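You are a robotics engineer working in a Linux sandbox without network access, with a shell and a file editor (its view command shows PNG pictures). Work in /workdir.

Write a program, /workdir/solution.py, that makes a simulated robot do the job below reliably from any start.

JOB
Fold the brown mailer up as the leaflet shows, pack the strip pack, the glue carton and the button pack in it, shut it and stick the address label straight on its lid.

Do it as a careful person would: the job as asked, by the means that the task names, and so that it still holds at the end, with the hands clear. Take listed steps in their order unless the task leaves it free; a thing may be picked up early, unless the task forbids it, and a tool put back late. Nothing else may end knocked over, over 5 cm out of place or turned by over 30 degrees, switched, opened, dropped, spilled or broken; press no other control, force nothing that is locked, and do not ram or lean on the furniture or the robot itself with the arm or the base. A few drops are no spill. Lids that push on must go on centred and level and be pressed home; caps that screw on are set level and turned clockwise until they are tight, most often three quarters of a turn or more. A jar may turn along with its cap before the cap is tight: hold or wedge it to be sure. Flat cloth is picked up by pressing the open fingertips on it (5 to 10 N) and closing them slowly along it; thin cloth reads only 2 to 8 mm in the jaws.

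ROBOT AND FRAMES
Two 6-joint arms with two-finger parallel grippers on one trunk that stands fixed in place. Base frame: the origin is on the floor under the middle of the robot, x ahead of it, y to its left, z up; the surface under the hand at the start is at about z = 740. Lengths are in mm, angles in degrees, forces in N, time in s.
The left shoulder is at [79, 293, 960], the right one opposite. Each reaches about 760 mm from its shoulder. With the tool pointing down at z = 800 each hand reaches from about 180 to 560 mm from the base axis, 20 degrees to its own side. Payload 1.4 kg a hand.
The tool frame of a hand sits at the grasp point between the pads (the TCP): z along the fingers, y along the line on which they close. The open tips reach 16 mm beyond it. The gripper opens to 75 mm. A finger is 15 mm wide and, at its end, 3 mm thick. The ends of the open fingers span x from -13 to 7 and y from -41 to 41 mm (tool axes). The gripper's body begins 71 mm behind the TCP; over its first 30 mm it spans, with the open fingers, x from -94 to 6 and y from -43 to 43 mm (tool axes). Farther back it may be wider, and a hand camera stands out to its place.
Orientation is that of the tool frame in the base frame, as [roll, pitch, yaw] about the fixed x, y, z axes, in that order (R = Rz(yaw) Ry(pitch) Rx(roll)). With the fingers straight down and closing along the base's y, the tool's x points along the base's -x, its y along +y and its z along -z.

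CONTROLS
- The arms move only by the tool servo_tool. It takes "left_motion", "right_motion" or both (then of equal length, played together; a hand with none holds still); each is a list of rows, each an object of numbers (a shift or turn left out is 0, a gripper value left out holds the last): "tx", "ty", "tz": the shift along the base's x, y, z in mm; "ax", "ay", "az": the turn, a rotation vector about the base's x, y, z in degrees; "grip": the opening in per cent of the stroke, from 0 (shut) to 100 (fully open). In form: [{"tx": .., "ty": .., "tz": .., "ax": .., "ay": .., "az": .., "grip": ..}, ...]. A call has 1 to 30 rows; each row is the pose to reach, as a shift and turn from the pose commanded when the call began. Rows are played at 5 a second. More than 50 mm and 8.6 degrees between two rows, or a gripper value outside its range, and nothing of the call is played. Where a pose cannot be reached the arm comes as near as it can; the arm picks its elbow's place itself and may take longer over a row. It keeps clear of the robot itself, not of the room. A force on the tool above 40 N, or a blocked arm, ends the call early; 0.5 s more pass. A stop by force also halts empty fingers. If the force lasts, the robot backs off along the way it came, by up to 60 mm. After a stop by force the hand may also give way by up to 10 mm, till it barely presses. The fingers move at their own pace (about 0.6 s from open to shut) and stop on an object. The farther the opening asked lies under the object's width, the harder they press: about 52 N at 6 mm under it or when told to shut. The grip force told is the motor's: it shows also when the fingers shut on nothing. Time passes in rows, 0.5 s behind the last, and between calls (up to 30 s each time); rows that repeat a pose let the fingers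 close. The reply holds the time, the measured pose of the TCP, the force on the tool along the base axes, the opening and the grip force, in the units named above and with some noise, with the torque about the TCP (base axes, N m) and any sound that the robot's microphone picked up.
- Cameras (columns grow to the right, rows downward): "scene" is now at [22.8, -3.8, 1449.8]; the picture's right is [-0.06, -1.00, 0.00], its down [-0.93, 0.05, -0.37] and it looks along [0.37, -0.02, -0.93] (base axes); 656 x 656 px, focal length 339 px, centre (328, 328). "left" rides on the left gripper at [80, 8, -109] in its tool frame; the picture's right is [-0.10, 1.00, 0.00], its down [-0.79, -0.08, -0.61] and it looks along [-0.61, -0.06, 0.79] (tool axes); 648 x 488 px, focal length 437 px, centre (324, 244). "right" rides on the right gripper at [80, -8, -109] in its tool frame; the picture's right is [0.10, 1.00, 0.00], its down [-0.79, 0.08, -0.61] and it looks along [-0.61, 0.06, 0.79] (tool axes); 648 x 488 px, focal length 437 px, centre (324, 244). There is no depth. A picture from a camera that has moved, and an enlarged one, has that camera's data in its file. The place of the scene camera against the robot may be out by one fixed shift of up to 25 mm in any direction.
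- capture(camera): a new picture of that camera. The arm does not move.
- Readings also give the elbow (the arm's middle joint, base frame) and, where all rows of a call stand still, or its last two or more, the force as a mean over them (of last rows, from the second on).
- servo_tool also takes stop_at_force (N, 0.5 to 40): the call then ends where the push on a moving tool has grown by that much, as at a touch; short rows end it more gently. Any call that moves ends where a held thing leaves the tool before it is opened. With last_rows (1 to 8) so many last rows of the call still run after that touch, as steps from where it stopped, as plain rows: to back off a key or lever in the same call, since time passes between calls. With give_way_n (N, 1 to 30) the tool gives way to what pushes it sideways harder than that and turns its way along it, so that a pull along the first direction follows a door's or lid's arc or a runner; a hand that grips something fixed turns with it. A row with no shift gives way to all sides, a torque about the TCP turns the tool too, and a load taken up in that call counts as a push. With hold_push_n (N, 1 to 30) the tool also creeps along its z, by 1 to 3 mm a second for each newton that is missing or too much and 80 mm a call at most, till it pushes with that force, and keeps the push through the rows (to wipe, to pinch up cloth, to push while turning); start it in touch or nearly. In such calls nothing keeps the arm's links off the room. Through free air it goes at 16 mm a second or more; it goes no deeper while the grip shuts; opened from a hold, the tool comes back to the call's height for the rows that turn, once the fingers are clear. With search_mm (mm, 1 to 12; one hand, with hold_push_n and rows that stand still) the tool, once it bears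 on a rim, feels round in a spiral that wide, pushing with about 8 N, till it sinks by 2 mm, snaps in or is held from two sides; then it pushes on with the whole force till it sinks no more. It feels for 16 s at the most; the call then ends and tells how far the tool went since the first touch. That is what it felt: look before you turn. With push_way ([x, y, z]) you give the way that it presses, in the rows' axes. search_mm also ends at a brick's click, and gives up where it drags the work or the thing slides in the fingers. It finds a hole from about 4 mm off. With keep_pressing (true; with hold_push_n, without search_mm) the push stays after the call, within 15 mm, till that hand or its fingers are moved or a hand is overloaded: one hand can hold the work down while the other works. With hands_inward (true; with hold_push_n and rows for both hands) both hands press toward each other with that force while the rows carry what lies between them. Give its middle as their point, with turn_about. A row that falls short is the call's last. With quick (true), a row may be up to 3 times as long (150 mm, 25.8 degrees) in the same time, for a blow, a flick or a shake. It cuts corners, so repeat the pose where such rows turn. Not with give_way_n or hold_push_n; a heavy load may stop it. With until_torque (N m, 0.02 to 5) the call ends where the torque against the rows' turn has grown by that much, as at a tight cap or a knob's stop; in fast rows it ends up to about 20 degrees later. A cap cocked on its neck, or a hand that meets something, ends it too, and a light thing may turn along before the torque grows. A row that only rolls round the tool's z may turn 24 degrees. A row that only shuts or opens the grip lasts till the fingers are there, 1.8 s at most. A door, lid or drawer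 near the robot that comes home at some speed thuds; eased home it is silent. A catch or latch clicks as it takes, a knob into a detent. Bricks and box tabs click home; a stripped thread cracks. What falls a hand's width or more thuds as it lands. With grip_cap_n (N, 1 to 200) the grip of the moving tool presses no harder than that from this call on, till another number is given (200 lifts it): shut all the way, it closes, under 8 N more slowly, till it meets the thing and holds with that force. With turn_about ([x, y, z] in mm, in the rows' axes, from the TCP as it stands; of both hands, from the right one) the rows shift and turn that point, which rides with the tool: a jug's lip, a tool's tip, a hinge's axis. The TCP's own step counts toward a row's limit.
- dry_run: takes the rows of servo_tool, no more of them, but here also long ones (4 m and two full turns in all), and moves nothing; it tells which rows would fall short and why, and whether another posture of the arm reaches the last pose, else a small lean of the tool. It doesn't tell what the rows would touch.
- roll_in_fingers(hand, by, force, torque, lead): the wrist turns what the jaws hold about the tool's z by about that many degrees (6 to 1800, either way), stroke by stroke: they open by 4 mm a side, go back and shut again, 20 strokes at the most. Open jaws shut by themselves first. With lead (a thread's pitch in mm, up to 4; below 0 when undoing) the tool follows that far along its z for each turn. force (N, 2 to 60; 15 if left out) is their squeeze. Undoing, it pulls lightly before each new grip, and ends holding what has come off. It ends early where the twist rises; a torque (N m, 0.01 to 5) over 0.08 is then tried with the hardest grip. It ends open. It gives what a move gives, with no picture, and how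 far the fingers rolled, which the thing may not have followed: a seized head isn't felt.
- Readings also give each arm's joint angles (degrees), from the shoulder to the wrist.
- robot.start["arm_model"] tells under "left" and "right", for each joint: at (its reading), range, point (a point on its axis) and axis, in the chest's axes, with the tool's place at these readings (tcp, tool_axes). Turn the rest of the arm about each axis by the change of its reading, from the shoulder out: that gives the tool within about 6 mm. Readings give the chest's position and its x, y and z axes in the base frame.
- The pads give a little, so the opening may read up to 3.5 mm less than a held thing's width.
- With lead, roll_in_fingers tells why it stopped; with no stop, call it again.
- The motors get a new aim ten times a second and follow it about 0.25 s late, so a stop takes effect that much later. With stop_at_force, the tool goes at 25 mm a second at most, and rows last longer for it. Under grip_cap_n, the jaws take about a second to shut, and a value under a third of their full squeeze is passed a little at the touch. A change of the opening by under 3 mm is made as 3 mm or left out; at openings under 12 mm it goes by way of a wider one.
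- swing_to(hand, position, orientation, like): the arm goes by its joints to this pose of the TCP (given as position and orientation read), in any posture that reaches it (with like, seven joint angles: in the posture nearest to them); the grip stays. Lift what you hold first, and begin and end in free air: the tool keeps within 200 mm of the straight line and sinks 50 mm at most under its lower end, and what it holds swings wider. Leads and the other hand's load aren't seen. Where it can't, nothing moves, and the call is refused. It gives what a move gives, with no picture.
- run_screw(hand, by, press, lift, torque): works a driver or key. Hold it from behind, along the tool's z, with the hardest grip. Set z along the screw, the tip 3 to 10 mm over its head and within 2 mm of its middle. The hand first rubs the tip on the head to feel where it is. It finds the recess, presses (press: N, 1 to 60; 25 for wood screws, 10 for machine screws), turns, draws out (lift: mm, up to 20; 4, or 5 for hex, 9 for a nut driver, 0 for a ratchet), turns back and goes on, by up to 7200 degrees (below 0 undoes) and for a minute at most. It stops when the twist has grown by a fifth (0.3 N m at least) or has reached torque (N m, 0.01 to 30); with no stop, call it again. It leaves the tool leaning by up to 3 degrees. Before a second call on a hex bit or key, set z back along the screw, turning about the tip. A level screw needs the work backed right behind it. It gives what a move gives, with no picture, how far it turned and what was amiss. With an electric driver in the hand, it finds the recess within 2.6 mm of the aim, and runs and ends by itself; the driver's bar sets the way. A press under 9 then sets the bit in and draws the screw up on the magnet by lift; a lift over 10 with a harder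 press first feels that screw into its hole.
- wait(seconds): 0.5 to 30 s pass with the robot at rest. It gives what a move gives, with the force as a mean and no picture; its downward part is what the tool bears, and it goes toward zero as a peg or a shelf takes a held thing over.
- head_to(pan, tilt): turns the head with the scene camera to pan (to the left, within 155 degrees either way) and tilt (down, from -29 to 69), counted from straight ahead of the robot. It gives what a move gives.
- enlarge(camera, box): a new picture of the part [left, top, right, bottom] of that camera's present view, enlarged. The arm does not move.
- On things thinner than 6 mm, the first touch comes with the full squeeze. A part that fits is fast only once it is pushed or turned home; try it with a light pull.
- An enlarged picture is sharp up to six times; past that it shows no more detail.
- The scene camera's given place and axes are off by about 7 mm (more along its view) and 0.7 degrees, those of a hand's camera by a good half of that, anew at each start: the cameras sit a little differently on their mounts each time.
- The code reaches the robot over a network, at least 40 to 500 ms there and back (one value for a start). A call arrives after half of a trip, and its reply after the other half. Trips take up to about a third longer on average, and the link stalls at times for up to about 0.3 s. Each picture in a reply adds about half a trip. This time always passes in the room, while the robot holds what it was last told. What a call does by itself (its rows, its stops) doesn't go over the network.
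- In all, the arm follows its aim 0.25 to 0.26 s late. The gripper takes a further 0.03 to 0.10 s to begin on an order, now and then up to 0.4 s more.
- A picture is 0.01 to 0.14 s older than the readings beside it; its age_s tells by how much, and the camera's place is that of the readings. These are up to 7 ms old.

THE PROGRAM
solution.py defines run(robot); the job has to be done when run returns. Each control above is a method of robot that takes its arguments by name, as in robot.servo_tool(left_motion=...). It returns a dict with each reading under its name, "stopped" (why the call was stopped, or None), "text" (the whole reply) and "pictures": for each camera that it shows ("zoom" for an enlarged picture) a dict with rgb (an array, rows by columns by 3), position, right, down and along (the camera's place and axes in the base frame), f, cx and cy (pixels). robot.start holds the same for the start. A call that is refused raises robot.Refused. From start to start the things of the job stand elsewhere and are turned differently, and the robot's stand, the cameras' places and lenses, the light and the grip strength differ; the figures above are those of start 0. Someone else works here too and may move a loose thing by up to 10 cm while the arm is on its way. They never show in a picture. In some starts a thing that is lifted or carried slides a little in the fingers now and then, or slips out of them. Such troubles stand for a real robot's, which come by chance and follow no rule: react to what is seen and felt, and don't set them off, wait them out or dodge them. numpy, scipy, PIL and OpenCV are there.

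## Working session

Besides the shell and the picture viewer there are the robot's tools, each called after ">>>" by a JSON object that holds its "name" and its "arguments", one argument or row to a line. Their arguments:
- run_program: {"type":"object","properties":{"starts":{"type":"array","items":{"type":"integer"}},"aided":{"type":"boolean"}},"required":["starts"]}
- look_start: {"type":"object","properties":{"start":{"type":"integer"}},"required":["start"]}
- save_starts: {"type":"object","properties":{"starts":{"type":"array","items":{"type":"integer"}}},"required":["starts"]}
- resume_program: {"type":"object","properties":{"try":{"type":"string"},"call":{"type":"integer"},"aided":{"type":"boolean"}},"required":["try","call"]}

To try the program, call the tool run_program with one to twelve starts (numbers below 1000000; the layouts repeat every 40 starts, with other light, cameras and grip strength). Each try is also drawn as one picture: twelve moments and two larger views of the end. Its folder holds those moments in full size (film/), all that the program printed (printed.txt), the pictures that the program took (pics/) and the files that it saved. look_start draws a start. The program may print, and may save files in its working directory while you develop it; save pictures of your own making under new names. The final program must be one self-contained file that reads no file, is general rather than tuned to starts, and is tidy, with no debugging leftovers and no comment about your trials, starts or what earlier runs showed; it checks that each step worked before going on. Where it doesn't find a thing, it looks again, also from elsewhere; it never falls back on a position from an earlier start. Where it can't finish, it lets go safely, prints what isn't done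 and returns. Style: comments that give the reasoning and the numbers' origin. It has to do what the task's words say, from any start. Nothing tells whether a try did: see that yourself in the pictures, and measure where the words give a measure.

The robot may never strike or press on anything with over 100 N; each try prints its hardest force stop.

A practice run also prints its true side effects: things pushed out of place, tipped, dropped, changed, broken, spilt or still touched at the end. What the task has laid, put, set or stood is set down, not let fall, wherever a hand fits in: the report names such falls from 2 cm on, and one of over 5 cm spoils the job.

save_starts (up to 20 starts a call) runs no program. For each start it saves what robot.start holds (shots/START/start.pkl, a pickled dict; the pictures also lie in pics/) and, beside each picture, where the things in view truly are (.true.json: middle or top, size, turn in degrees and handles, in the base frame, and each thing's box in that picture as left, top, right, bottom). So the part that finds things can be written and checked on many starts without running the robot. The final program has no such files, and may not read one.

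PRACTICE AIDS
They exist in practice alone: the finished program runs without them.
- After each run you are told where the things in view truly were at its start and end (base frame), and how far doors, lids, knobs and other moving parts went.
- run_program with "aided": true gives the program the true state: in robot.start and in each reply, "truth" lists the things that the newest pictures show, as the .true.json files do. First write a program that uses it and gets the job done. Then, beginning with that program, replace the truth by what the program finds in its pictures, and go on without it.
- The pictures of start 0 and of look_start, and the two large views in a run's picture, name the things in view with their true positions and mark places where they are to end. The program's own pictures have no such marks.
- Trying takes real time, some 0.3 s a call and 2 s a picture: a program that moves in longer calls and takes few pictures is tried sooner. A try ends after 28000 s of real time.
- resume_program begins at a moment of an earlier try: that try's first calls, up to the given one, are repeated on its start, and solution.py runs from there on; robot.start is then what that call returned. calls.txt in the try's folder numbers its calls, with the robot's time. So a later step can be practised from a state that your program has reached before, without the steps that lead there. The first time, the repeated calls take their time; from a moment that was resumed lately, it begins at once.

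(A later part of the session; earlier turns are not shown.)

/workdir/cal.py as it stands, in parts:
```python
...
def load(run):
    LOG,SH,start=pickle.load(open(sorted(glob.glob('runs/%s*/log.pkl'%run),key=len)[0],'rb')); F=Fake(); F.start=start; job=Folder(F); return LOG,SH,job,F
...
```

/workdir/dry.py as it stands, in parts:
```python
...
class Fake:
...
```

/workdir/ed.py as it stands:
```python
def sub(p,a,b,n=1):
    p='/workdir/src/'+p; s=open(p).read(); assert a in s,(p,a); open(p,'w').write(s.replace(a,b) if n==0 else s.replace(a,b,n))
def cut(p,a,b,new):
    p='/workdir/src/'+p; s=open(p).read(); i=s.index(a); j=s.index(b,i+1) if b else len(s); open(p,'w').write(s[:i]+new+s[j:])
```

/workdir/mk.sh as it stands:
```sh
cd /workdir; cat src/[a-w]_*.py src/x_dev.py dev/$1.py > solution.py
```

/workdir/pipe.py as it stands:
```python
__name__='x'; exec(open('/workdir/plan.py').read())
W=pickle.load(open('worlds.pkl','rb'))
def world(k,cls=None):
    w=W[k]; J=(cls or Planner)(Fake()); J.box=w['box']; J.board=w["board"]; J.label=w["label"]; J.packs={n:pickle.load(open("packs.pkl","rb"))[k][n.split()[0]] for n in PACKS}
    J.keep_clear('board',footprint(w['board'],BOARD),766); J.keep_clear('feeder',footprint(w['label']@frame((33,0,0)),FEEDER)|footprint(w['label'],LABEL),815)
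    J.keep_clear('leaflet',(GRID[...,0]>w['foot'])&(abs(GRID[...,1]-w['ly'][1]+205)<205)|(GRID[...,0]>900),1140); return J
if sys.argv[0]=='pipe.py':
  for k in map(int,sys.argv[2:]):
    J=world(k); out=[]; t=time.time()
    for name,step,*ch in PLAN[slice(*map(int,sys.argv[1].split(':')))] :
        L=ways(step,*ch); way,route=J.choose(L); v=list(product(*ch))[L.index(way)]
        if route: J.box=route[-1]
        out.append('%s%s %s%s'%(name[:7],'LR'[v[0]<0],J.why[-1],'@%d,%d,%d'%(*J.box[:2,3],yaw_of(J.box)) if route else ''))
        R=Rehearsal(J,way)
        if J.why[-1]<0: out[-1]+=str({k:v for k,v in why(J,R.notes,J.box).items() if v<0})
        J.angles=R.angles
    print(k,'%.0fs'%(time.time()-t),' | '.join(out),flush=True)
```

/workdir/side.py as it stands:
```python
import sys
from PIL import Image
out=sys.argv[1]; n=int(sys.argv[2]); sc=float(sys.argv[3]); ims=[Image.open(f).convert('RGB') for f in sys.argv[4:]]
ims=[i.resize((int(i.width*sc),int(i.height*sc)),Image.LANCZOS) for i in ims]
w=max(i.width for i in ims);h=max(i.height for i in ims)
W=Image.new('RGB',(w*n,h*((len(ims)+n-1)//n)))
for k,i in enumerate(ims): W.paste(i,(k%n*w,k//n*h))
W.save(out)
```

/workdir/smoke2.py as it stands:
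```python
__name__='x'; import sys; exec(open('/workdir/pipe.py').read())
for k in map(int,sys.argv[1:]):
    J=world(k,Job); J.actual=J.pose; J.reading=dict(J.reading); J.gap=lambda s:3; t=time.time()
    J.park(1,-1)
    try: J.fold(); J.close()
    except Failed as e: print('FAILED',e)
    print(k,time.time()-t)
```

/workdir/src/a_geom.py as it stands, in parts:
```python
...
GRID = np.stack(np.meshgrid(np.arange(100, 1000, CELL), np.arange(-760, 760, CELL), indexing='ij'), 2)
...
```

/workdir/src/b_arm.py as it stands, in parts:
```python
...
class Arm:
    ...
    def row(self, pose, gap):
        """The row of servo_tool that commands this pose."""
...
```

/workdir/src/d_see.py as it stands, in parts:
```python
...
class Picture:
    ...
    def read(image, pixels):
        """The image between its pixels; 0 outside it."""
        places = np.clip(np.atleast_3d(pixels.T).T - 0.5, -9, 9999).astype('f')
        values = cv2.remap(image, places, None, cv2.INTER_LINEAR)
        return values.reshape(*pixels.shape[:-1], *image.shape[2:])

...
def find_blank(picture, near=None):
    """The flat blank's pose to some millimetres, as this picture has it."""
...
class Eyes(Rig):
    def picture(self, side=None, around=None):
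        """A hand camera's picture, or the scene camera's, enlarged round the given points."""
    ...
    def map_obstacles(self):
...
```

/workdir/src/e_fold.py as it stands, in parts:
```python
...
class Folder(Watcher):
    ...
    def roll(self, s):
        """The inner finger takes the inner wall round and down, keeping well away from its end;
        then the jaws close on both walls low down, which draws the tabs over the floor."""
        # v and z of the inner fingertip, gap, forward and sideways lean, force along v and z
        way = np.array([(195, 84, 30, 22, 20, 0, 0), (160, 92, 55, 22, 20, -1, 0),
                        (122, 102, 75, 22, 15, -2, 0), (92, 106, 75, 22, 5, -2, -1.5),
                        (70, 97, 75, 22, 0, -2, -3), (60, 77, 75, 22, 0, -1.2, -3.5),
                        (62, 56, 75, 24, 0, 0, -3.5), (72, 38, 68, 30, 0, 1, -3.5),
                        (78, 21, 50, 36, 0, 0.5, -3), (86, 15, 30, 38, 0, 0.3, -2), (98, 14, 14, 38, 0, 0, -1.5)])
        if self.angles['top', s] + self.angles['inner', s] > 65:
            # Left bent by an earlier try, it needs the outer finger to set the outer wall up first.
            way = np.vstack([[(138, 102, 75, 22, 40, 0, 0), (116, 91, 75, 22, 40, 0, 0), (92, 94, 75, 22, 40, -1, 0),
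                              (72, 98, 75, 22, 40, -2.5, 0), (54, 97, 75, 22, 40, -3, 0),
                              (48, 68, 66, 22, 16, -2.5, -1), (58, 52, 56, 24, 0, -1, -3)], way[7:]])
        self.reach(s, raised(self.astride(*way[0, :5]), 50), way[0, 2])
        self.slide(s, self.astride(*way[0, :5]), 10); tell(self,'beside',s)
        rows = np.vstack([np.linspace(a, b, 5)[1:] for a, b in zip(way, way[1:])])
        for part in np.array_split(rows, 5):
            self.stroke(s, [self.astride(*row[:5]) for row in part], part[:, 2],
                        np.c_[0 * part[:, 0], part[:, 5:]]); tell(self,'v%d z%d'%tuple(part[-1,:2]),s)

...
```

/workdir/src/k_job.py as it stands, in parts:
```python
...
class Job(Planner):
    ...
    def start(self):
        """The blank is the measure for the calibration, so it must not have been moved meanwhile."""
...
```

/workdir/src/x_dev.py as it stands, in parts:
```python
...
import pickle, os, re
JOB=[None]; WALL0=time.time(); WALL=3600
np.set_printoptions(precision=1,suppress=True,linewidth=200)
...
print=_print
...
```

```bash
cd /workdir; cat src/f_pack.py
```

```text
# ---------------------------------------------------------------- packing and labelling

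PACK_HEIGHT = 16
# Length and width; the place in the box (u, v) and the way the hand's camera faces there.
PACKS = {'strip pack': (125, 36, (31, 0), 90), 'glue carton': (92, 30, (-11, 27), 90),
         'button pack': (56, 42, (-22, -52), 180)}
LABEL_PLACE = flat(1, -20, 0, LID_TOP)      # as the leaflet has it, beside the print on the lid


def pack_colour(name, rgb):
    """Where a picture, scaled so that the card is 1, 1, 1, has this pack's colour."""
    red, green, blue = np.moveaxis(rgb + 0.05, 2, 0)
    mask = {'strip pack': (blue > 1) & (blue > 1.22 * red) & (blue < 1.75 * red),
            'glue carton': (blue > 1.75 * red) & (blue > 0.55),
            'button pack': (green > 1.6 * blue) & (red > 0.7)}[name]
    return mask.astype('f')


def over(yaw, tilt, roll):
    """The hand with its fingertips at the origin and its camera toward yaw, tilted about the
    jaws' length and rolled about the line on which they close."""
    return frame(axes=turn((0, 0, yaw)) @ turn((tilt, 0, 0)) @ turn((0, roll, 0))) @ tool((0, 0, 0), (0, 0, -1), (1, 0, 0))


def hovering(grasp):
    """From here the hand's camera sees all of what it is to take."""
    return grasp @ frame((22, 0, -95))


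class Packer(Folder):

    stuck = LABEL_PLACE     # where on the mailer the label is

    def spot_pack(self, name, picture, near, reach):
        """Look for a pack in this picture, and note where it lies."""
        outline, z = rectangle(*PACKS[name][:2]), near[2, 3]
        mask = pack_colour(name, picture.rgb / self.cards[picture.camera])
        for _ in range(2):
            # Closing takes away the print on the pack. Some of its sides show too.
            colour = cv2.morphologyEx(picture.from_above(mask, z + PACK_HEIGHT * 0.85), cv2.MORPH_CLOSE, np.ones((3, 3)))
            score = (2 * colour - 1) * picture.from_above(picture.clear, z + PACK_HEIGHT)
            score[(self.obstacles['leaflet'][0] < 10) | (self.obstacles['feeder'][0] < 30)] = -1
            pose, fit = match(score, [outline], range(0, 180, 3), near, reach, 8)
            z = (BOARD_TOP if on_map(self.obstacles['board'][0], pose[:2, 3]) == 0 else
                 TABLE + CARD * np.all(np.abs(carry(inv(self.box), pose[:3, 3])[:2]) < (FLOOR_U, FLOOR_V)))
        # At least half of the pack must show.
        inside = footprint(pose, outline)
        found = fit > 0.35 and np.mean(score[inside] > 0) > 0.5
        if found:
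            self.packs[name] = raised(pose, z - TABLE)
        return found

    def search_pack(self, name):
        for move in (self.step_aside, self.park):
            move(*SIDES)
            if self.spot_pack(name, self.picture(), flat(480, 250, 0, BOARD_TOP), 460):
                return
        raise Failed(f'the {name} is nowhere to be seen')

    def packed(self, name):
        """Whether the pack lies on the box's floor, clear of where wings and tuck flap come down."""
        room = carry(self.box, [(u, v, z) for u, v in rectangle(190, 270) for z in (0, 80)])
        if not self.spot_pack(name, self.picture(around=room), raised(self.box, CARD), 110):
            return False
        u, v, _ = carry(inv(self.box) @ self.packs[name], at_height(rectangle(*PACKS[name][:2]), 0)).T
        print('   packed',name,np.array([u.min(),u.max(),v.min(),v.max()])); told(self,name)
        return u.min() > -60 and u.max() < 72 and np.abs(v).max() < 84

    def grasp(self, name):
        """The best way for the left hand to take a pack: the pack's frame turned to the hand's
        camera, its length and width in that frame, and the hand's tilt and roll."""
        arm, size = self.arms[LEFT], PACKS[name][:2]
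        options = np.array(list(product(range(0, 360, 90 if size[0] < 60 else 180), range(-16, 17, 8), range(-15, 46, 5))))
        poses = np.array([self.packs[name] @ over(*option) for option in options])
        gap = size[0 if size[0] < 60 else 1] + 19
        spare = np.full(len(options), 25.0)
        for there in (raised(poses, 8), hovering(poses)):
            postures, miss = arm.solve(there)
            room = self.room(LEFT, postures, gap)
            centres, radii = arm.balls(postures, gap)
            others = [(slab_distance(pose, rectangle(*PACKS[other][:2]), PACK_HEIGHT, centres) - radii).min(1) + 15
                      for other, pose in self.packs.items() if other != name]
            spare = np.min([spare, arm.slack(postures, miss), room['plate'] - 18, room['leaflet'], room['feeder'],
                            room['mailer'] + 15, *others], 0)
        yaw, tilt, roll = options.T
        # An upright hand grips deepest; the jaws have little to spare across a pack's length.
        best = np.argmax(spare - np.abs(tilt) / 2 - np.abs(roll - 18) / 5 - 6 * (yaw % 180 > 0))
        self.expect(spare[best] > -10, f'the {name} is out of reach')
        return (self.packs[name] @ flat(0, 0, yaw[best], 0), size[::-1 if yaw[best] % 180 else 1], tilt[best], roll[best])

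    def pick(self, name):
        """Take a pack by its sides and lift it; the arm's load then has its corners."""
        for _ in range(4):
            lying, (length, width), tilt, roll = self.grasp(name)
            gap, believed = min(width + 30, 75), self.packs[name]
            self.travel(LEFT, hovering(lying @ over(0, tilt, roll)), gap)
            self.stay(LEFT, rows=2)
            if not self.spot_pack(name, self.picture(LEFT), believed, 120):
                self.search_pack(name)
            elif norm((self.packs[name] - believed)[:3, 3]) < 25 and abs(sin(yaw_of(inv(believed) @ self.packs[name]))) < 0.25:
                break
        else:
            raise Failed(f'the {name} does not lie where it was seen')
        found = inv(lying) @ self.packs[name]
        lying = lying @ flat(*found[:2, 3], (yaw_of(found) + 45) % 90 - 45, found[2, 3])
        # The lower fingertip rests on the ground, and the hand sinks as the jaws close.
        grip = lying @ over(0, tilt, roll)
        self.line(LEFT, raised(grip, 45), 16)
        self.line(LEFT, raised(grip, 30), 6); tell(self,'over pack',LEFT)
        grip = self.settle(LEFT) @ grip
        self.line(LEFT, raised(grip, abs(sin(tilt)) * width / 2 - 3), 8); tell(self,'at pack',LEFT)
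        self.squeeze(LEFT, 40, 7); tell(self,'gripped %.1f'%self.gap(LEFT),LEFT)
        self.expect(abs(self.gap(LEFT) - width) < 7, f'the {name} is not between the fingers')
        along = carry(inv(lying) @ self.actual(LEFT), (2, 0, TIP))[0]
        corners = [(x - along, y, z) for x, y in rectangle(length, width) for z in (0, PACK_HEIGHT)]
        self.arms[LEFT].load = carry(inv(over(0, 0, roll)), corners)
        self.line(LEFT, raised(grip, 40), 8); tell(self,'lifted %.1f %.0fN'%(self.gap(LEFT),self.reading['left_grasp_force']),LEFT)
        self.line(LEFT, raised(grip, 100) if lying[2, 3] < BOARD_TOP else backed(raised(grip, 40), 50)); tell(self,'lifted %.1f %.0fN'%(self.gap(LEFT),self.reading['left_grasp_force']),LEFT)

    def holds_pack(self):
        if self.gap(LEFT) < 10:
            self.arms[LEFT].load = NOTHING
        return len(self.arms[LEFT].load) > 0

    def set_down(self, side, place, hand):
        """Lower the load on to this place until it or a fingertip touches, and let go."""
        arm, width = self.arms[side], self.gap(side)
        points = carry(hand, [*arm.load, (2, width / 2, TIP), (2, -width / 2, TIP)])
        pose = place @ frame((*-points[:8, :2].mean(0), -points[:, 2].min())) @ hand
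        self.travel(side, raised(pose, 100), 0); tell(self,'above %.1f'%self.gap(side),side)
        self.expect(self.holds_pack(), 'the pack has slipped out of the fingers')
        self.line(side, raised(pose, 45), 12)
        self.line(side, raised(pose, 30), 6); tell(self,'low %.1f'%self.gap(side),side)
        pose = self.settle(side) @ pose
        self.line(side, raised(pose, -3), 6); tell(self,'down %.1f'%self.gap(side),side)
        self.expect(self.actual(side)[2, 3] < pose[2, 3] + 22, 'the pack has caught on something')
        arm.load = NOTHING
        self.stay(side, gap=self.gap(side) + 9, rows=3)
        self.line(side, raised(pose, 95), 12); tell(self,'off',side)

    def put_in(self, name, tilt, roll):
        """The hand leans away from the nearest wall."""
        *_, (u, v), yaw = PACKS[name]
        if not self.holds_pack():
            self.pick(name)
        self.set_down(LEFT, self.box @ frame((u, v, CARD)), over(yaw, tilt, roll))

    def whiteness(self, picture):
        """1 on the label and -1 on the dark feeder, with the label's print taken out."""
        size = int(9 * picture.focal / norm(picture.pose[:3, 3] - self.label[:3, 3])) | 1
        blue = cv2.morphologyEx(picture.rgb[..., 2], cv2.MORPH_CLOSE, np.ones((size, size)))
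        return np.clip(3 * blue / self.cards[picture.camera][2] - 3.3, -1, 1)

    def spot_label(self, picture, z, near=None, reach=np.inf):
        """The label's pose at this height as the picture shows it, or None."""
        white = self.whiteness(picture)
        score = picture.from_above(white, z) * picture.from_above(picture.clear, z)
        start, fit = match(score, [LABEL], range(-90, 90, 4), near, reach, 8)
        if fit < 0.5:
            return None
        pose = start = raised(start, z - TABLE)
        points, normals = (at_height(part, 0) for part in along_edges(LABEL, 3))
        for reach in (8, 4):
            pixels, across, steep = picture.steps(white, carry(pose, points), normals @ pose[:3, :3].T, reach)

            def misses(change):
                off = picture.project(carry(start @ flat(*change, 0), points)) - pixels
                return np.r_[np.sum(off * across, 1)[steep > 0.3], change / 5]

            pose = start @ flat(*least_squares(misses, np.zeros(3), loss='cauchy').x, 0)
        return pose

    def take_label(self):
        """Pinch the end that hangs over the feeder's edge, and peel the label off upward."""
        def grip():
            return self.label @ tool((-37, 0, 0), lean(0, 45), OUTWARD)

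        for _ in range(4):
            self.travel(RIGHT, raised(backed(grip(), 50), 45), 34)
            self.stay(RIGHT, rows=2)
            seen = self.spot_label(self.picture(RIGHT), FEEDER_TOP, self.label, 120)
            if seen is None:
                self.step_aside(RIGHT)
                self.find_label(self.picture())
                continue
            moved = rows_needed(seen, self.label, 25, 15) > 1
            self.note_label(seen)
            if not moved:
                break
        else:
            raise Failed('the label was not found on its feeder')
        self.line(RIGHT, backed(grip(), 35), 10)
        self.settle(RIGHT); tell(self,'before',RIGHT)
        self.line(RIGHT, frame((self.pose(RIGHT) - self.actual(RIGHT))[:3, 3]) @ grip(), 6); tell(self,'at label',RIGHT)
        self.squeeze(RIGHT, 200); tell(self,'gripped %.2f'%self.gap(RIGHT),RIGHT)
        # It hangs on along the fingers.
        self.arms[RIGHT].load = at_height(rectangle(62, 20), TIP + 75)
        self.line(RIGHT, raised(grip(), 30), 4)
        self.line(RIGHT, raised(grip(), 110), 12); tell(self,'lifted',RIGHT)

    def lay_label(self):
        """The hanging end touches the lid first and sticks. The held end is lowered about it,
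        and the opened fingers are drawn out from under it."""
        place = self.box @ LABEL_PLACE

        def at(a):
            radius = 81 + a / 11
            return place @ tool((43 - radius * cos(a), 0, radius * sin(a)), lean(0, 48), OUTWARD)

        if not len(self.arms[RIGHT].load):
            self.take_label()
        self.travel(RIGHT, raised(at(55), 45), 0)
        self.line(RIGHT, raised(at(55), 25), 8)
        self.settle(RIGHT); tell(self,'above',RIGHT)
        self.line(RIGHT, at(55), 5); tell(self,'touch',RIGHT)
        self.follow(RIGHT, [at(a) for a in span(55, 7, 4)]); tell(self,'low',RIGHT)
        self.stay(RIGHT, gap=12, rows=3)
        self.arms[RIGHT].load = NOTHING
        self.line(RIGHT, frame(place[:3, :3] @ (-30, 0, 4)) @ at(7), 4); tell(self,'out',RIGHT)
        self.line(RIGHT, raised(self.pose(RIGHT), 40))

    def press_label(self, s, forward):
        """Both fingertips press it on, row by row from the end that stuck first."""
        def at(u, height=0):
            return self.box @ self.stuck @ tool((u, 0, height), lean(0, forward), TO_ROBOT)

        self.travel(s, at(42, 40), 36)
        for u in span(42, -42, 17):
            self.line(s, at(u, 12), 10)
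            self.line(s, at(u), 6, force=(0, 0, -6)); tell(self,'pressed',s)
            self.line(s, at(u, 12), 10)
        self.line(s, at(-42, 60))
```

```bash
cd /workdir; python3 - <<'E'
exec(open('/workdir/ed.py').read())
sub('e_fold.py',"self.angles['top', s] + self.angles['inner', s] > 65","self.angles['top', s] + self.angles.get(('inner', s), 0) > 65")
E
sh mk.sh f1; (time python3 smoke2.py 26) 2>&1 | tail -40; cat src/d_track.py
```

```text
FAILED Rolling a side wall did not work
26 51.442095041275024

real	0m52.429s
user	0m51.816s
sys	0m0.796s


# ---------------------------------------------------------------- following the mailer's shape

def edge_model():
    """Points along every panel's edges with their outward normals and their panel's number, and
    each panel's bounding lines (a x + b y + c < 0 inside)."""
    samples, bounds = [], []
    for k, (*_, outline) in enumerate(PANELS.values()):
        points, normals = along_edges(outline, 8)
        samples.append(np.c_[at_height(points, CARD / 2), at_height(normals, 0), np.full(len(points), k)])
        bounds.append(np.resize(np.c_[outward(outline), -np.sum(outward(outline) * outline, 1)], (10, 3)))
    samples = np.vstack(samples)
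    return samples[:, :3], samples[:, 3:6], samples[:, 6].astype(int), np.array(bounds, 'f')


def hangs_on(name, other):
    return name is not None and (name == other or hangs_on(PANELS[name][0], other))


EDGE_POINTS, EDGE_NORMALS, OWNERS, BOUNDS = edge_model()
CREASES = ['tilt', *list(PANELS)[1:]]
CARRIED = np.array([[name == 'tilt' or hangs_on(panel, name) for name in CREASES] for panel in PANELS])[OWNERS]


def shapes(angles, name):
    """The mailer's shapes with one crease at all angles."""
    if name == 'back':
        # The blank rests either on its floor or on its lid.
        return [{**angles, name: a, 'tilt': tilt} for a in range(0, 125, 4) for tilt in {0, a * (a < 30)}]
    if name[0] == 'top':
        # The two creases of the narrow top cannot be told apart.
        return [{**angles, name: a * 0.45, ('inner', name[1]): a * 0.55} for a in range(0, 190, 5)]
    if name == 'lid' and angles.get('tuck', 0) > 25:
        return [{**angles, name: a, 'tuck': tuck} for a in range(-12, 96, 4) for tuck in (50, 70, 90)]
    return [{**angles, name: a} for a in range(-12, 125, 4)]


class Sighting:
    """Fits the mailer's pose and the angles of its creases to one picture of the scene camera."""

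    def __init__(self, picture, card, obstacles, fixed):
        self.picture, self.eye, self.fixed = picture, picture.pose[:3, 3], fixed
        red, green, blue = np.moveaxis(picture.rgb / np.float32(card), 2, 0)
        # In light and in shade the card's blue is about as strong as its red, on this scale;
        # that of the table and of white paper is 1.5 to 1.7 times as strong.
        self.tint = np.clip((1.33 * red - blue) / (0.12 * red + 0.01), -1, 1)
        brown = picture.from_above(self.tint * (picture.clear > 0.99), TABLE)
        # The board is brown too, and so are the drawings on the leaflet.
        brown = np.where(obstacles['leaflet'][0] < 8, np.minimum(brown, 0.3), brown)
        self.brown = np.where(obstacles['board'][0] < 20, np.minimum(brown, 0), brown).astype('f')
        self.red, light = red.copy(), np.log(red + green + 0.15)
        dx, dy = cv2.Sobel(light, -1, 1, 0), cv2.Sobel(light, -1, 0, 1)
        self.grain = cv2.GaussianBlur(np.dstack([dx * dx, 2 * dx * dy, dy * dy]), (0, 0), 1.0)

    def shadow(self, box, angles):
        """The cells of GRID that the mailer hides."""
        cells = np.zeros(GRID.shape[:2], 'f')
        for name, pose in panel_frames(box, angles).items():
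            corners = self.picture.behind(carry(pose, at_height(PANELS[name][3], CARD / 2)))
            cv2.fillConvexPoly(cells, np.round(8 * (corners[:, :2] - GRID[0, 0]) / CELL)[:, ::-1].astype('i4'), 1, shift=3)
        return cells

    def edges(self, box, angles):
        """The edges that the camera should see: which of the model's points, where they are, the
        direction across them, the length that each stands for, whether they outline the whole, and
        how far their panel's visible face looks upward."""
        frames = np.array(list(panel_frames(box, angles).values()))
        spin = frames[OWNERS, :3, :3]
        points = np.einsum('pij,pj->pi', spin, EDGE_POINTS) + frames[OWNERS, :3, 3]
        normals, faces = np.einsum('pij,pj->pi', spin, EDGE_NORMALS), spin[:, :, 2]
        rays = points - self.eye
        across = np.cross(rays, np.cross(normals, faces))
        length = norm(across, axis=1) / norm(rays, axis=1)
        across *= (np.sign(np.sum(across * normals, 1)) / norm(across, axis=1))[:, None]
        # Both edges of a panel that is seen edge-on fall on one line in the picture.
        length *= np.minimum(0.5 + 4 * np.abs(np.sum(faces * rays, 1)) / norm(rays, axis=1), 1)
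        points += across * CARD / 2 * np.abs(np.sum(across * faces, 1))[:, None]
        # Where a ray that just misses the edge meets each panel, 1 being the edge's own distance.
        eyes = inv(frames)[:, :3] @ np.r_[self.eye, 1] - (0, 0, CARD / 2)
        local = ((points + across - self.eye) @ frames[:, :3, :3]).transpose(0, 2, 1).astype('f')
        far = np.float32(-eyes[:, 2:]) / local[:, 2]
        met = np.float32(eyes[..., None]) + far[:, None] * local
        met[:, 2] = 1
        far[((BOUNDS @ met).max(1) > 0.5) | (far < 0)] = np.inf
        behind = (far.min(0) - 1) * norm(rays, axis=1)
        # A crease that is nearly flat hardly shows.
        bent = np.abs(np.sum(faces * frames[far.argmin(0), :3, 2], 1)) < cos(30)
        seen = (behind > -5) & (bent | (behind > 8)) & (self.picture.read(self.picture.clear, self.picture.project(points)) > 0.99)
        upward = -faces[:, 2] * np.sign(np.sum(faces * rays, 1))
        return seen, points[seen], across[seen], length[seen], np.isinf(behind[seen]), upward[seen]

    def strength(self, points, across, offsets):
        """How strongly the brightness changes across the edges, at these offsets from them."""
        pixels = self.picture.project(points[:, None] + np.array(offsets)[:, None] * across[:, None])
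        way = self.picture.project(points + across) - self.picture.project(points)
        dx, dy = (way / norm(way, axis=1)[:, None]).T
        return np.sqrt(np.abs(np.einsum('pok,kp->po', self.picture.read(self.grain, pixels), [dx * dx, dx * dy, dy * dy])))

    def covers(self, box, angles):
        return np.vdot(self.shadow(box, angles), self.brown)

    def score(self, box, angles):
        """In cells of brown that are covered; an edge that shows counts like a strip 6 mm wide."""
        _, points, across, length, _, upward = self.edges(box, angles)
        shows = np.clip(self.strength(points, across, (-1.5, 0, 1.5)).max(1) / 0.25 - 1, -1, 1)
        # The light comes from above: a face that looks up is not dark, nor one that looks down bright.
        red = self.picture.read(self.red, self.picture.project(points - 5 * across))
        shows -= (upward > 0.5) & (red < 0.5) | (upward < -0.2) & (red > 0.7)
        return self.covers(box, angles) + 3 * shows @ length

    def place(self, box, angles, reach):
        """The pose, within reach mm, at which the mailer's outline fits best."""
        best = (-np.inf, box)
        for yaw in span(-reach / 5, reach / 5, 4):
            turned = box @ flat(0, 0, yaw, 0)
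            room = int(reach / CELL)
            fit = cv2.matchTemplate(np.pad(self.brown, room), self.shadow(turned, angles), cv2.TM_CCORR)
            if fit.max() > best[0]:
                # What stands high seems to move farther than it does.
                shift = 0.85 * CELL * (np.array(np.unravel_index(fit.argmax(), fit.shape)) - room)
                best = (fit.max(), frame((*shift, 0)) @ turned)
        return best[1]

    def refine(self, box, angles, loose, reaches):
        """Move the model's edges on to the nearest ones in the picture, sought within ever
        shorter reaches. Only the loose creases are expected to have changed much."""
        believed = now = np.array([angles.get(name, 0) for name in CREASES], float)
        trust = np.array([0.02 if name in loose else 5 if name in self.fixed else 0.4 for name in CREASES])
        # A floor that lies on the table stays there.
        trust[0] = 0.4 if believed[0] > 1 else 1e4
        for reach in reaches:
            angles = dict(zip(CREASES, now))
            seen, points, across, length, outline, _ = self.edges(box, angles)
            offsets = np.linspace(-reach, reach, 41)
            pixels = self.picture.project(points[:, None] + offsets[:, None] * across[:, None])
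            tint = self.picture.read(self.tint, pixels)
            # An outline has card on its inner side and none on the outer.
            parted = (2 * np.cumsum(tint, 1) - tint.sum(1, keepdims=True)) / 41
            strength = self.strength(points, across, offsets)
            worth = np.minimum(strength, 0.9) * (strength == maximum_filter1d(strength, 3))
            worth *= np.where(outline[:, None], np.clip(parted + 0.3, 0, 1), reach < 7) * (1 - 0.4 * np.abs(offsets) / reach)
            off, weight = offsets[worth.argmax(1)], length * np.clip(worth.max(1) / 0.3 - 0.5, 0, 1) * (0.4 + 0.6 * outline)
            frames = panel_frames(box, angles)
            slopes = [across[:, 0], across[:, 1], np.radians(np.cross(points - box[:3, 3], across)[:, 2])]
            for k, name in enumerate(CREASES):
                pose, sense = (box, -1) if name == 'tilt' else (frames[name], 1)
                _, point, axis, _ = PANELS['back' if name == 'tilt' else name]
                lever = np.cross(points - carry(pose, (*point, CARD / 2)), across)
                slopes.append(np.radians(lever @ pose[:3, :2] @ axis) * sense * CARRIED[seen, k])
            slopes, change = np.array(slopes).T, np.zeros(len(slopes))
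            prior = np.r_[0.1, 0.1, 0.3, trust * (1 + reach / 4)]
            for _ in range(4):
                weights = weight / (1 + ((off - slopes @ change) / (reach / 3)) ** 2)
                change = np.linalg.solve(slopes.T * weights @ slopes + np.diag(prior),
                                         slopes.T * weights @ off + prior * np.r_[0, 0, 0, believed - now])
            box, now = frame((*change[:2], 0)) @ box @ flat(0, 0, change[2], 0), now + change[3:]
        return box, dict(zip(CREASES, now))

    def misfit(self, box, angles):
        """The share of a band along the outline that is wrongly brown, or wrongly not."""
        cells = self.shadow(box, angles)
        depth = distance_transform_edt(cells) - distance_transform_edt(1 - cells)
        band = (np.abs(depth) > 1.5) & (np.abs(depth) < 5)
        return np.mean((self.brown * np.sign(depth))[band] < -0.4) + max(0, 0.5 - np.mean(self.brown[band] != 0))

    def search(self, box, guesses, loose, doubtful, reach):
        """Start from the best of the guessed shapes, then try each loose crease at all angles.
        Doubtful creases are changed only where that clearly mends the outline."""
        def best(fits):
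            return max(fits, key=lambda fit: self.score(*fit))

        fit = best(self.refine(self.place(box, angles, reach), angles, loose, (20, 12, 6, 4)) for angles in guesses)
        for _ in range(3):
            before = self.score(*fit)
            for name in loose:
                shape = best((fit[0], shape) for shape in shapes(fit[1], name))
                fit = best([fit, self.refine(*shape, loose, (6, 4))])
            for _ in doubtful[:2]:
                name, shape = max(((name, shape) for name in doubtful for shape in shapes(fit[1], name)[::2]),
                                  key=lambda pair: self.covers(fit[0], pair[1]))
                if self.covers(fit[0], shape) > self.covers(*fit) + 25:
                    fit = self.refine(fit[0], shape, [*loose, name], (12, 6, 4))
            if self.score(*fit) < before + 20:
                break
            fit = best([fit, self.refine(*fit, loose, (15, 8, 5))])
        return self.refine(*fit, loose, (4, 3, 2))


class Watcher(Eyes):

    locked = ()     # the sides whose tabs have clicked home
    seen = {}       # the creases' angles at the last look

    def look(self, *creases):
        """Find the mailer's pose and shape anew; the named creases are those just worked on."""
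        fixed = [name for name in CREASES[1:] if name[-1] in self.locked and name[0] != 'wing'
                 or name in ('front', 'back') and len(self.locked) == 2
                 or self.angles.get('lid', 0) > 84 and not creases]
        free = [name for name in CREASES[1:] if name not in fixed and name[0] != 'inner']
        fixed += [name for name in free if abs(self.angles.get(name, 0)) < 3 and 'ear' not in name[0]]
        # Work on its ears pushes the front wall about, and its edge lies against card.
        loose = [name for name in free if name in creases or name == 'front' and self.angles.get(name, 0) > 50]
        guesses = [self.angles, self.seen][:1 + bool(creases)]
        guesses = [{**angles, 'tilt': tilt} for angles in guesses
                   for tilt in {0, angles.get('back', 0) * (3 < angles.get('back', 0) < 30)}]
        corners = np.vstack([carry(pose, at_height(PANELS[name][3], 0)) for angles in guesses
                             for name, pose in panel_frames(self.box, angles).items()])
        fits = []
        for reach, doubtful in ((50, []), (130, free), (260, free)):
            picture = self.picture(around=corners + at_height(rectangle(2 * reach, 2 * reach), 0)[:, None])
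            sighting = Sighting(picture, self.cards[None], self.obstacles, fixed)
            # A front wall that leans out looks much like a box that stands nearer.
            leaning = [{**guesses[0], 'front': 50}] * (bool(doubtful) and 'front' in loose)
            fit = sighting.search(self.box, guesses + leaning, loose, doubtful, reach)
            fits.append((sighting.misfit(*fit), *fit))
            if fits[-1][0] < 0.012 * len(fits):
                break
        misfit, box, angles = min(fits, key=lambda fit: fit[0])
        self.expect(misfit < 0.1, 'the mailer is not to be made out')
        self.box, self.angles, self.seen, self.misfit = box, angles, dict(angles), [fit[0] for fit in fits]
```

```bash
cd /workdir; sed -i 's/WALL=3600/WALL=4500/' src/x_dev.py; sh mk.sh f1; grep -n "table_edge" -B6 -A6 src/d_see.py | head -70
```

```text
205-        mailer = np.any([footprint(self.box, outline) for *_, outline in PANELS.values()], 0)
206-        # The card serves as the measure of brightness and colour cast.
207-        card = self.cards[None] = np.median(colour[mailer & clear], 0)
208-        beside = clear & (distance_transform_edt(~mailer) > 2)
209-        # Where the plate does not hide the table's near edge, the lighter floor shows before it.
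210-        rows = [np.median(row[free]) if free.sum() > 10 else 0 for row, free in zip(colour[:60, 120:260, 2], beside[:60, 120:260])]
211:        self.table_edge = GRID[np.flatnonzero(rows[:45] > 1.4 * np.median(rows[45:])).max(initial=0), 0, 0] + 8
212-        # What stands upright is drawn out away from the camera, so the leaflet and the wall are
213-        # the pale patches that reach the map's far end, and their near rim is their foot.
214-        patches = label_patches(beside & (colour[..., 2] > 0.9 * card[2]))[0]
215-        self.keep_clear('leaflet', binary_fill_holes(np.isin(patches, patches[-1]) & (patches > 0)), TABLE + 400)
216-        beside &= self.obstacles['leaflet'][0] > 8
217-        light = np.clip(6 * (picture.rgb / card).mean(2) - 2.7, -1, 1)
```

```bash
cd /workdir; sed -n 120,310p src/d_see.py; cat world.py | head -30; ls shots | head -50 | tr '\n' ' '
```

```text
def align(picture, box):
    """Move the picture's camera until the flat blank's edges lie where it shows them. Returns the
    weights of that pose's six errors, or None if the edges do not fit."""
    start = picture.pose = box @ inv(find_blank(picture, box)) @ picture.pose
    points, normals, change = carry(box, RIM), RIM_NORMALS @ box[:3, :3].T, np.zeros(6)
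    for reach in (30, 20, 12, 6, 4, 3):
        pixels, across, steep = picture.steps(picture.brown, points, normals, reach)
        seen = steep > 0.25 * np.percentile(steep, 95)
        if seen.sum() < 60:
            return None

        def misses(change):
            off = picture.project(points[seen], nudged(start, change)) - pixels[seen]
            return np.r_[np.sum(off * across[seen], 1), change * np.repeat([0.01, 0.03], 3) * reach]

        fit = least_squares(misses, change, loss='cauchy', f_scale=reach / 5)
        change, picture.pose = fit.x, nudged(start, fit.x)
    if np.sum(np.abs(fit.fun) < 1) < 0.7 * picture.read(picture.clear, picture.project(points)).sum():
        return None
    # However sharp the picture, the arm's model holds only to 0.5 mm and 0.1 degrees.
    spread = inv(fit.jac.T @ fit.jac) + np.diag(np.repeat([0.3, 0.01], 3))
    return np.linalg.cholesky(inv(spread)).T


def footprint(pose, outline):
    return slab_distance(pose, outline, 0, at_height(GRID, pose[2, 3])) < CELL / 2


# ---------------------------------------------------------------- looking round, calibration

BOARD, BOARD_TOP = rectangle(150, 230), TABLE + 9
LABEL, FEEDER, FEEDER_TOP = rectangle(100, 62), rectangle(120, 118), TABLE + 75
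# Expected sizes of an arm's errors: joint offsets, sag, the foot's and the camera's shift and turn.
ERROR_SIZES = np.array([[3] * 6, [0.5] * 6, [12, 12, 12, 1, 1, 1], [3, 3, 3, 0.5, 0.5, 0.5]])


class Eyes(Rig):

    def picture(self, side=None, around=None):
        """A hand camera's picture, or the scene camera's, enlarged round the given points."""
        if side:
            arm = self.arms[side]
            picture = Picture(self.robot.capture(camera=arm.name)['pictures'][arm.name], side)
            picture.pose = arm.camera(arm.joints(self.reading), picture.given)
        elif around is None:
            picture = self.overview = Picture(self.robot.capture(camera='scene')['pictures']['scene'])
            picture.pose = picture.given @ self.scene_error
        else:
            pixels, size = self.overview.project(np.reshape(around, (-1, 3))), self.overview.brown.shape[::-1]
            low, high = np.clip([pixels.min(0), pixels.max(0)], 0, size).astype(int).tolist()
            picture = Picture(self.robot.enlarge(camera='scene', box=low + high)['pictures']['zoom'])
            picture.pose = picture.given @ self.scene_error
        plate = [(x, y, 862) for x, y in ((165, 420), (165, -420), (60, -420), (60, 420))]
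        if not side:
            cv2.fillConvexPoly(picture.clear, picture.project(plate).astype('i4'), 0)
        for s, arm in self.arms.items():
            (centres,), radii = arm.balls(arm.joints(self.reading), self.reading[arm.name + '_finger_gap'])
            near = (radii < 15) | (s != side)
            picture.hide(centres[near], radii[near] * 1.15 + 3)
        return picture

    def step_aside(self, *sides):
        """Out of the scene camera's view of board and feeder."""
        for side in sides:
            self.travel(side, mirrored(side, tool((250, 580, TABLE + 200), (0, 0, -1), (-1, 0, 0))), 60)
            self.anchor(side)

    def survey(self):
        """Find the flat blank, and map what the hands and the mailer must keep clear of."""
        self.step_aside(LEFT, RIGHT)
        for tilt in (62, 54, 68):
            self.robot.head_to(pan=0, tilt=tilt)
            self.box = find_blank(self.picture())
            picture = self.picture(around=carry(self.box, RIM * 1.12))
            self.box = find_blank(picture, self.box)
            weights = align(picture, self.box)
            if weights is not None and self.map_obstacles():
                return inv(self.box) @ picture.pose, weights, picture.given
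        raise Failed('the mailer, the board or the label was not found')

    def map_obstacles(self):
        picture = self.overview
        clear = picture.from_above(picture.clear, TABLE) > 0.99
        colour = picture.from_above(picture.rgb, TABLE)
        mailer = np.any([footprint(self.box, outline) for *_, outline in PANELS.values()], 0)
        # The card serves as the measure of brightness and colour cast.
        card = self.cards[None] = np.median(colour[mailer & clear], 0)
        beside = clear & (distance_transform_edt(~mailer) > 2)
        # Where the plate does not hide the table's near edge, the lighter floor shows before it.
        rows = [np.median(row[free]) if free.sum() > 10 else 0 for row, free in zip(colour[:60, 120:260, 2], beside[:60, 120:260])]
        self.table_edge = GRID[np.flatnonzero(rows[:45] > 1.4 * np.median(rows[45:])).max(initial=0), 0, 0] + 8
        # What stands upright is drawn out away from the camera, so the leaflet and the wall are
        # the pale patches that reach the map's far end, and their near rim is their foot.
        patches = label_patches(beside & (colour[..., 2] > 0.9 * card[2]))[0]
        self.keep_clear('leaflet', binary_fill_holes(np.isin(patches, patches[-1]) & (patches > 0)), TABLE + 400)
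        beside &= self.obstacles['leaflet'][0] > 8
        light = np.clip(6 * (picture.rgb / card).mean(2) - 2.7, -1, 1)
        self.board, board_fit = match(np.where(beside, picture.from_above(light, BOARD_TOP), -1),
                                      [BOARD], range(0, 180, 4))
        self.keep_clear('board', footprint(self.board, BOARD), BOARD_TOP + 17)
        return board_fit > 0.65 and self.find_label(picture)

    def find_label(self, picture):
        """Look for the label on its feeder, anywhere but on the mailer, the board or the leaflet."""
        white = cv2.morphologyEx(picture.rgb[..., 2] / self.cards[None][2], cv2.MORPH_CLOSE, np.ones((5, 5)))
        white = picture.from_above(np.clip(3 * white - 3, -1, 1), FEEDER_TOP)
        beside = ((picture.from_above(picture.clear, TABLE) > 0.99) & (self.obstacles['leaflet'][0] > 8)
                  & (self.obstacles['board'][0] > 20) & ~footprint(self.box, rectangle(2 * FLOOR_U, 2 * FLOOR_V)))
        beside = on_map(beside, picture.behind(at_height(GRID, FEEDER_TOP)))
        label, fit = match(np.where(beside, white, -1), [LABEL], range(-90, 90, 4))
        if fit > 0.65:
            self.note_label(raised(label, FEEDER_TOP - TABLE))
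        return fit > 0.65

    def note_label(self, pose):
        """It hangs over the feeder's near edge."""
        self.label = pose
        self.keep_clear('feeder', footprint(pose @ frame((33, 0, 0)), FEEDER) | footprint(pose, LABEL), FEEDER_TOP)

    def viewpoints(self, side, count):
        """Postures, as unlike each other as can be, from which the hand's camera sees the blank."""
        arm, dice = self.arms[side], np.random.default_rng(0)
        picture = Picture(self.robot.start['pictures'][arm.name])
        mount = inv(arm.nominal(arm.joints(self.robot.start))[0][0]) @ picture.given
        rim, poses = carry(self.box, RIM), []
        while len(poses) < 600:
            sideways, forward, bearing, distance = dice.uniform((-10, -5, 0, 260), (55, 45, 360, 360))
            pose = mirrored(side, tool((0, 0, 0), lean(sideways, forward), (cos(bearing), sin(bearing), 0)))
            camera = pose @ mount
            # The fingers fill the lower half of the picture.
            pose = frame(rim[dice.integers(len(rim))] - carry(camera, (0, -distance / 4, distance))) @ pose
            inside = np.abs(picture.project(rim, pose @ mount) / picture.centre - (1, 0.5)) < (0.85, 0.4)
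            if camera[2, 2] < -0.75 and inside.all(1).sum() > 120:
                poses.append(pose)
        postures, miss = arm.solve(poses)
        good = (miss < 1) & (np.min(list(self.room(side, postures, 75).values()), 0) > 50)
        postures = postures[good & np.all((postures > arm.limits[0] + 8) & (postures < arm.limits[1] - 8), 1)]
        chosen = [np.argmin(norm(postures - postures.mean(0), axis=1))]
        while len(chosen) < count:
            apart = norm((postures[:, None] - postures[chosen]) / postures.std(0), axis=2)
            chosen.append(np.argmax(apart.min(1)))
        return postures[chosen]

    def calibrate(self, scene):
        """The hands stand up to 30 mm and 6 degrees from where they are read. Each camera's pose
        over the flat blank is measured in many postures, and the arms' errors are fitted to it."""
        box, views = self.box, {LEFT: [], RIGHT: []}
        for side, arm in self.arms.items():
            postures, colours = list(self.viewpoints(side, 10)), []
            while postures:
                q = postures.pop(np.argmin(norm(postures - arm.aim, axis=1)))
                try:
                    self.travel(side, arm.true(q)[0][0], 75)
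                except Failed:
                    continue
                self.stay(side, rows=1)
                picture = self.picture(side)
                weights = align(picture, box)
                if weights is not None:
                    card = picture.project(carry(box, RIM - 15 * RIM_NORMALS))
                    colours += list(picture.read(picture.rgb, card)[picture.read(picture.clear, card) > 0.99])
                    views[side].append((inv(box) @ picture.pose, weights, picture.given, arm.joints(self.reading)))
            if len(views[side]) < 6:
                raise Failed(f'the {arm.name} camera did not find the flat mailer')
            self.cards[side] = np.median(colours, 0)
            self.step_aside(side)
        return self.fit_errors(box, scene, views)

    def fit_errors(self, box, scene, views):
        def off(place, camera, view):
            error = inv(place @ view[0]) @ camera
            return view[1] @ np.r_[error[:3, 3], turn_vector(error[:3, :3])]

        def misses(x):
            place = box @ flat(*x[:3], 0)
            wrong = inv(scene[2]) @ place @ scene[0]
            parts = [wrong[:3, 3] / 16, turn_vector(wrong[:3, :3]) / 0.7, x[3:]]
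            for (side, arm), error in zip(self.arms.items(), x[3:].reshape(2, 4, 6) * ERROR_SIZES):
                *_, given, q = zip(*views[side])
                cameras = arm.camera(np.array(q), np.array(given), error)
                parts += [off(place, camera, view) for camera, view in zip(cameras, views[side])]
            return np.concatenate(parts)

        fit = least_squares(misses, np.zeros(51), loss='soft_l1', f_scale=2, ftol=1e-3)
        fit = least_squares(misses, fit.x, loss='cauchy', f_scale=3, ftol=1e-4)
        for arm, error in zip(self.arms.values(), fit.x[3:].reshape(2, 4, 6) * ERROR_SIZES):
            arm.error = error
        self.box = box @ flat(*fit.x[:3], 0)
        self.scene_error = inv(scene[2]) @ self.box @ scene[0]
        return fit.fun[54:]
# builds worlds.pkl: true layout of all 40 starts
exec(open('/workdir/dry.py').read())
import json,glob
W={}
for k in range(40):
    T={}
    for f in glob.glob(f'shots/{k}/pics/*.true.json'):
        t=json.load(open(f)); T.update({x['name']:x for x in (t['things'] if isinstance(t,dict) and 'things' in t else t)})
    F=Fake(); F.start=pickle.load(open(f'shots/{k}/start.pkl','rb')); job=Folder(F); p=job.picture(); job.box=find_blank(p); job.map_obstacles()
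    m=T['brown mailer']; box=flat(*m['centre'][:2],m['yaw']+90); d=box[:2,3]-job.box[:2,3]
    L=(job.obstacles['leaflet'][0]==0)&(abs(GRID[...,1]-box[1,3])<260); P=GRID[L]; foot=np.percentile(P[:,0],.5); low=P[P[:,0]<foot+25]
    g=T['glue carton'] if 'glue carton' in T else T['order picking board']; l=T.get('address label')
    if not l:
        p.clear[:]=1; w=cv2.morphologyEx((p.rgb/job.card)[...,2],cv2.MORPH_CLOSE,np.ones((5,5))); w=p.from_above(np.clip(4*w-2.5,-1,1),FEEDER_TOP)
        P_,fit=match(w,[LABEL],range(-40,41,4),flat(420,-370,0),170); l=dict(centre=P_[:2,3]+d,yaw=yaw_of(P_)-90); print('L?',l['centre'].round(),round(float(fit),1),end=' ')
    W[k]=dict(box=box,board=flat(*g['centre'][:2],g['yaw'],749),label=flat(*l['centre'][:2],l['yaw']+90,815),foot=foot+d[0],ly=(low[:,1].min()+d[1],low[:,1].max()+d[1]),truth=T)
    print(k,int(foot+d[0]),int(foot+d[0]-carry(box,RIM)[:,0].max()),np.round(W[k]['ly']-box[1,3]).astype(int),end=' | ')
pickle.dump(W,open('worlds.pkl','wb'))
0 1 10 11 12 13 14 15 16 17 18 19 2 20 21 22 23 24 25 26 27 28 29 3 30 31 32 33 34 35 36 37 38 39 4 5 6 7 8 9 
```

```bash
cd /workdir; cat > t35.py <<'E'
__name__='x'; exec(open('/workdir/plan.py').read())
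for k in range(40):
    F=Fake(); F.start=pickle.load(open(f'shots/{k}/start.pkl','rb')); job=Folder(F); p=job.picture(); job.box=find_blank(p)
    ok=job.map_obstacles(); print(k,int(job.table_edge),int(job.box[0,3]),ok,end=' | ')
E
python3 t35.py
```

```text
0 108 436 False | 1 108 456 True | 2 108 420 True | 3 108 352 False | 4 212 336 False | 5 108 320 False | 6 208 324 False | 7 208 332 False | 8 108 340 False | 9 108 368 True | 10 204 308 False | 11 108 380 True | 12 208 332 False | 13 216 424 False | 14 108 300 False | 15 208 348 False | 16 248 408 False | 17 108 388 False | 18 108 400 False | 19 212 384 True | 20 208 348 False | 21 280 320 False | 22 208 424 False | 23 108 340 False | 24 232 400 False | 25 108 352 True | 26 208 412 True | 27 108 324 False | 28 108 332 True | 29 108 344 True | 30 208 316 False | 31 204 380 False | 32 108 400 False | 33 108 324 False | 34 204 316 False | 35 108 388 True | 36 108 360 False | 37 252 428 False | 38 256 436 False | 39 108 332 False | 
```

```bash
cd /workdir; ls shots/21/pics; python3 side.py v/m.png 3 0.7 shots/21/pics/*scene.png shots/38/pics/*scene.png shots/12/pics/*scene.png
```

```text
000_left.json
000_left.png
000_left.true.json
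000_right.json
000_right.png
000_right.true.json
000_scene.json
000_scene.png
000_scene.true.json
```

View /workdir/v/m.png

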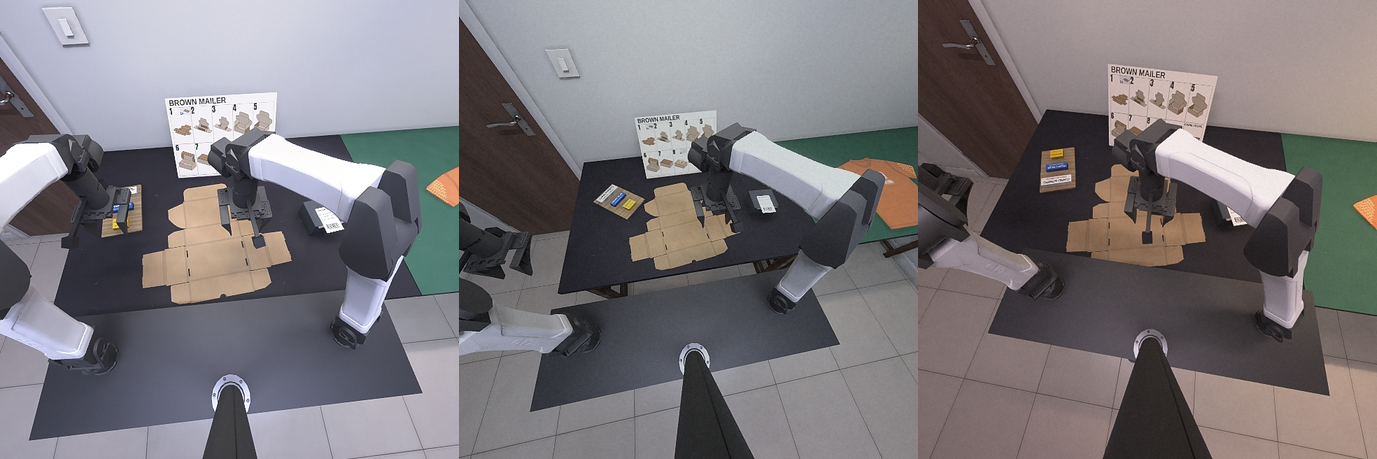

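```bash
cd /workdir; python3 - <<'E'
exec(open('/workdir/ed.py').read())
sub('d_see.py',"""        rows = [np.median(row[free]) if free.sum() > 10 else 0 for row, free in zip(colour[:60, 120:260, 2], beside[:60, 120:260])]
        self.table_edge = GRID[np.flatnonzero(rows[:45] > 1.4 * np.median(rows[45:])).max(initial=0), 0, 0] + 8
""","""        xs, middle = GRID[:, 0, 0], beside & (np.abs(GRID[..., 1]) < 280)
        blue = np.array([np.median(row[free]) if free.sum() > 10 else 0 for row, free in zip(colour[..., 2], middle)])
        floor = (blue > 1.4 * np.median(blue[(xs > 280) & (xs < 340)])) & (xs > 212) & (xs < GRID[mailer, 0].min())
        self.table_edge = xs[floor].max(initial=0) + 8
""")
E
sh mk.sh f1; python3 t35.py
```

```text
0 8 436 False | 1 8 456 True | 2 8 420 True | 3 8 352 False | 4 8 336 False | 5 8 320 False | 6 8 324 False | 7 8 332 False | 8 8 340 False | 9 8 368 True | 10 8 308 False | 11 8 380 True | 12 8 332 False | 13 8 424 False | 14 8 300 False | 15 8 348 False | 16 248 408 False | 17 8 388 False | 18 8 400 False | 19 8 384 True | 20 8 348 False | 21 8 320 False | 22 8 424 False | 23 8 340 False | 24 232 400 False | 25 8 352 True | 26 8 412 True | 27 8 324 False | 28 8 332 True | 29 8 344 True | 30 8 316 False | 31 8 380 False | 32 8 400 False | 33 8 324 False | 34 8 316 False | 35 8 388 True | 36 8 360 False | 37 252 428 False | 38 256 436 False | 39 8 332 False | 
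```

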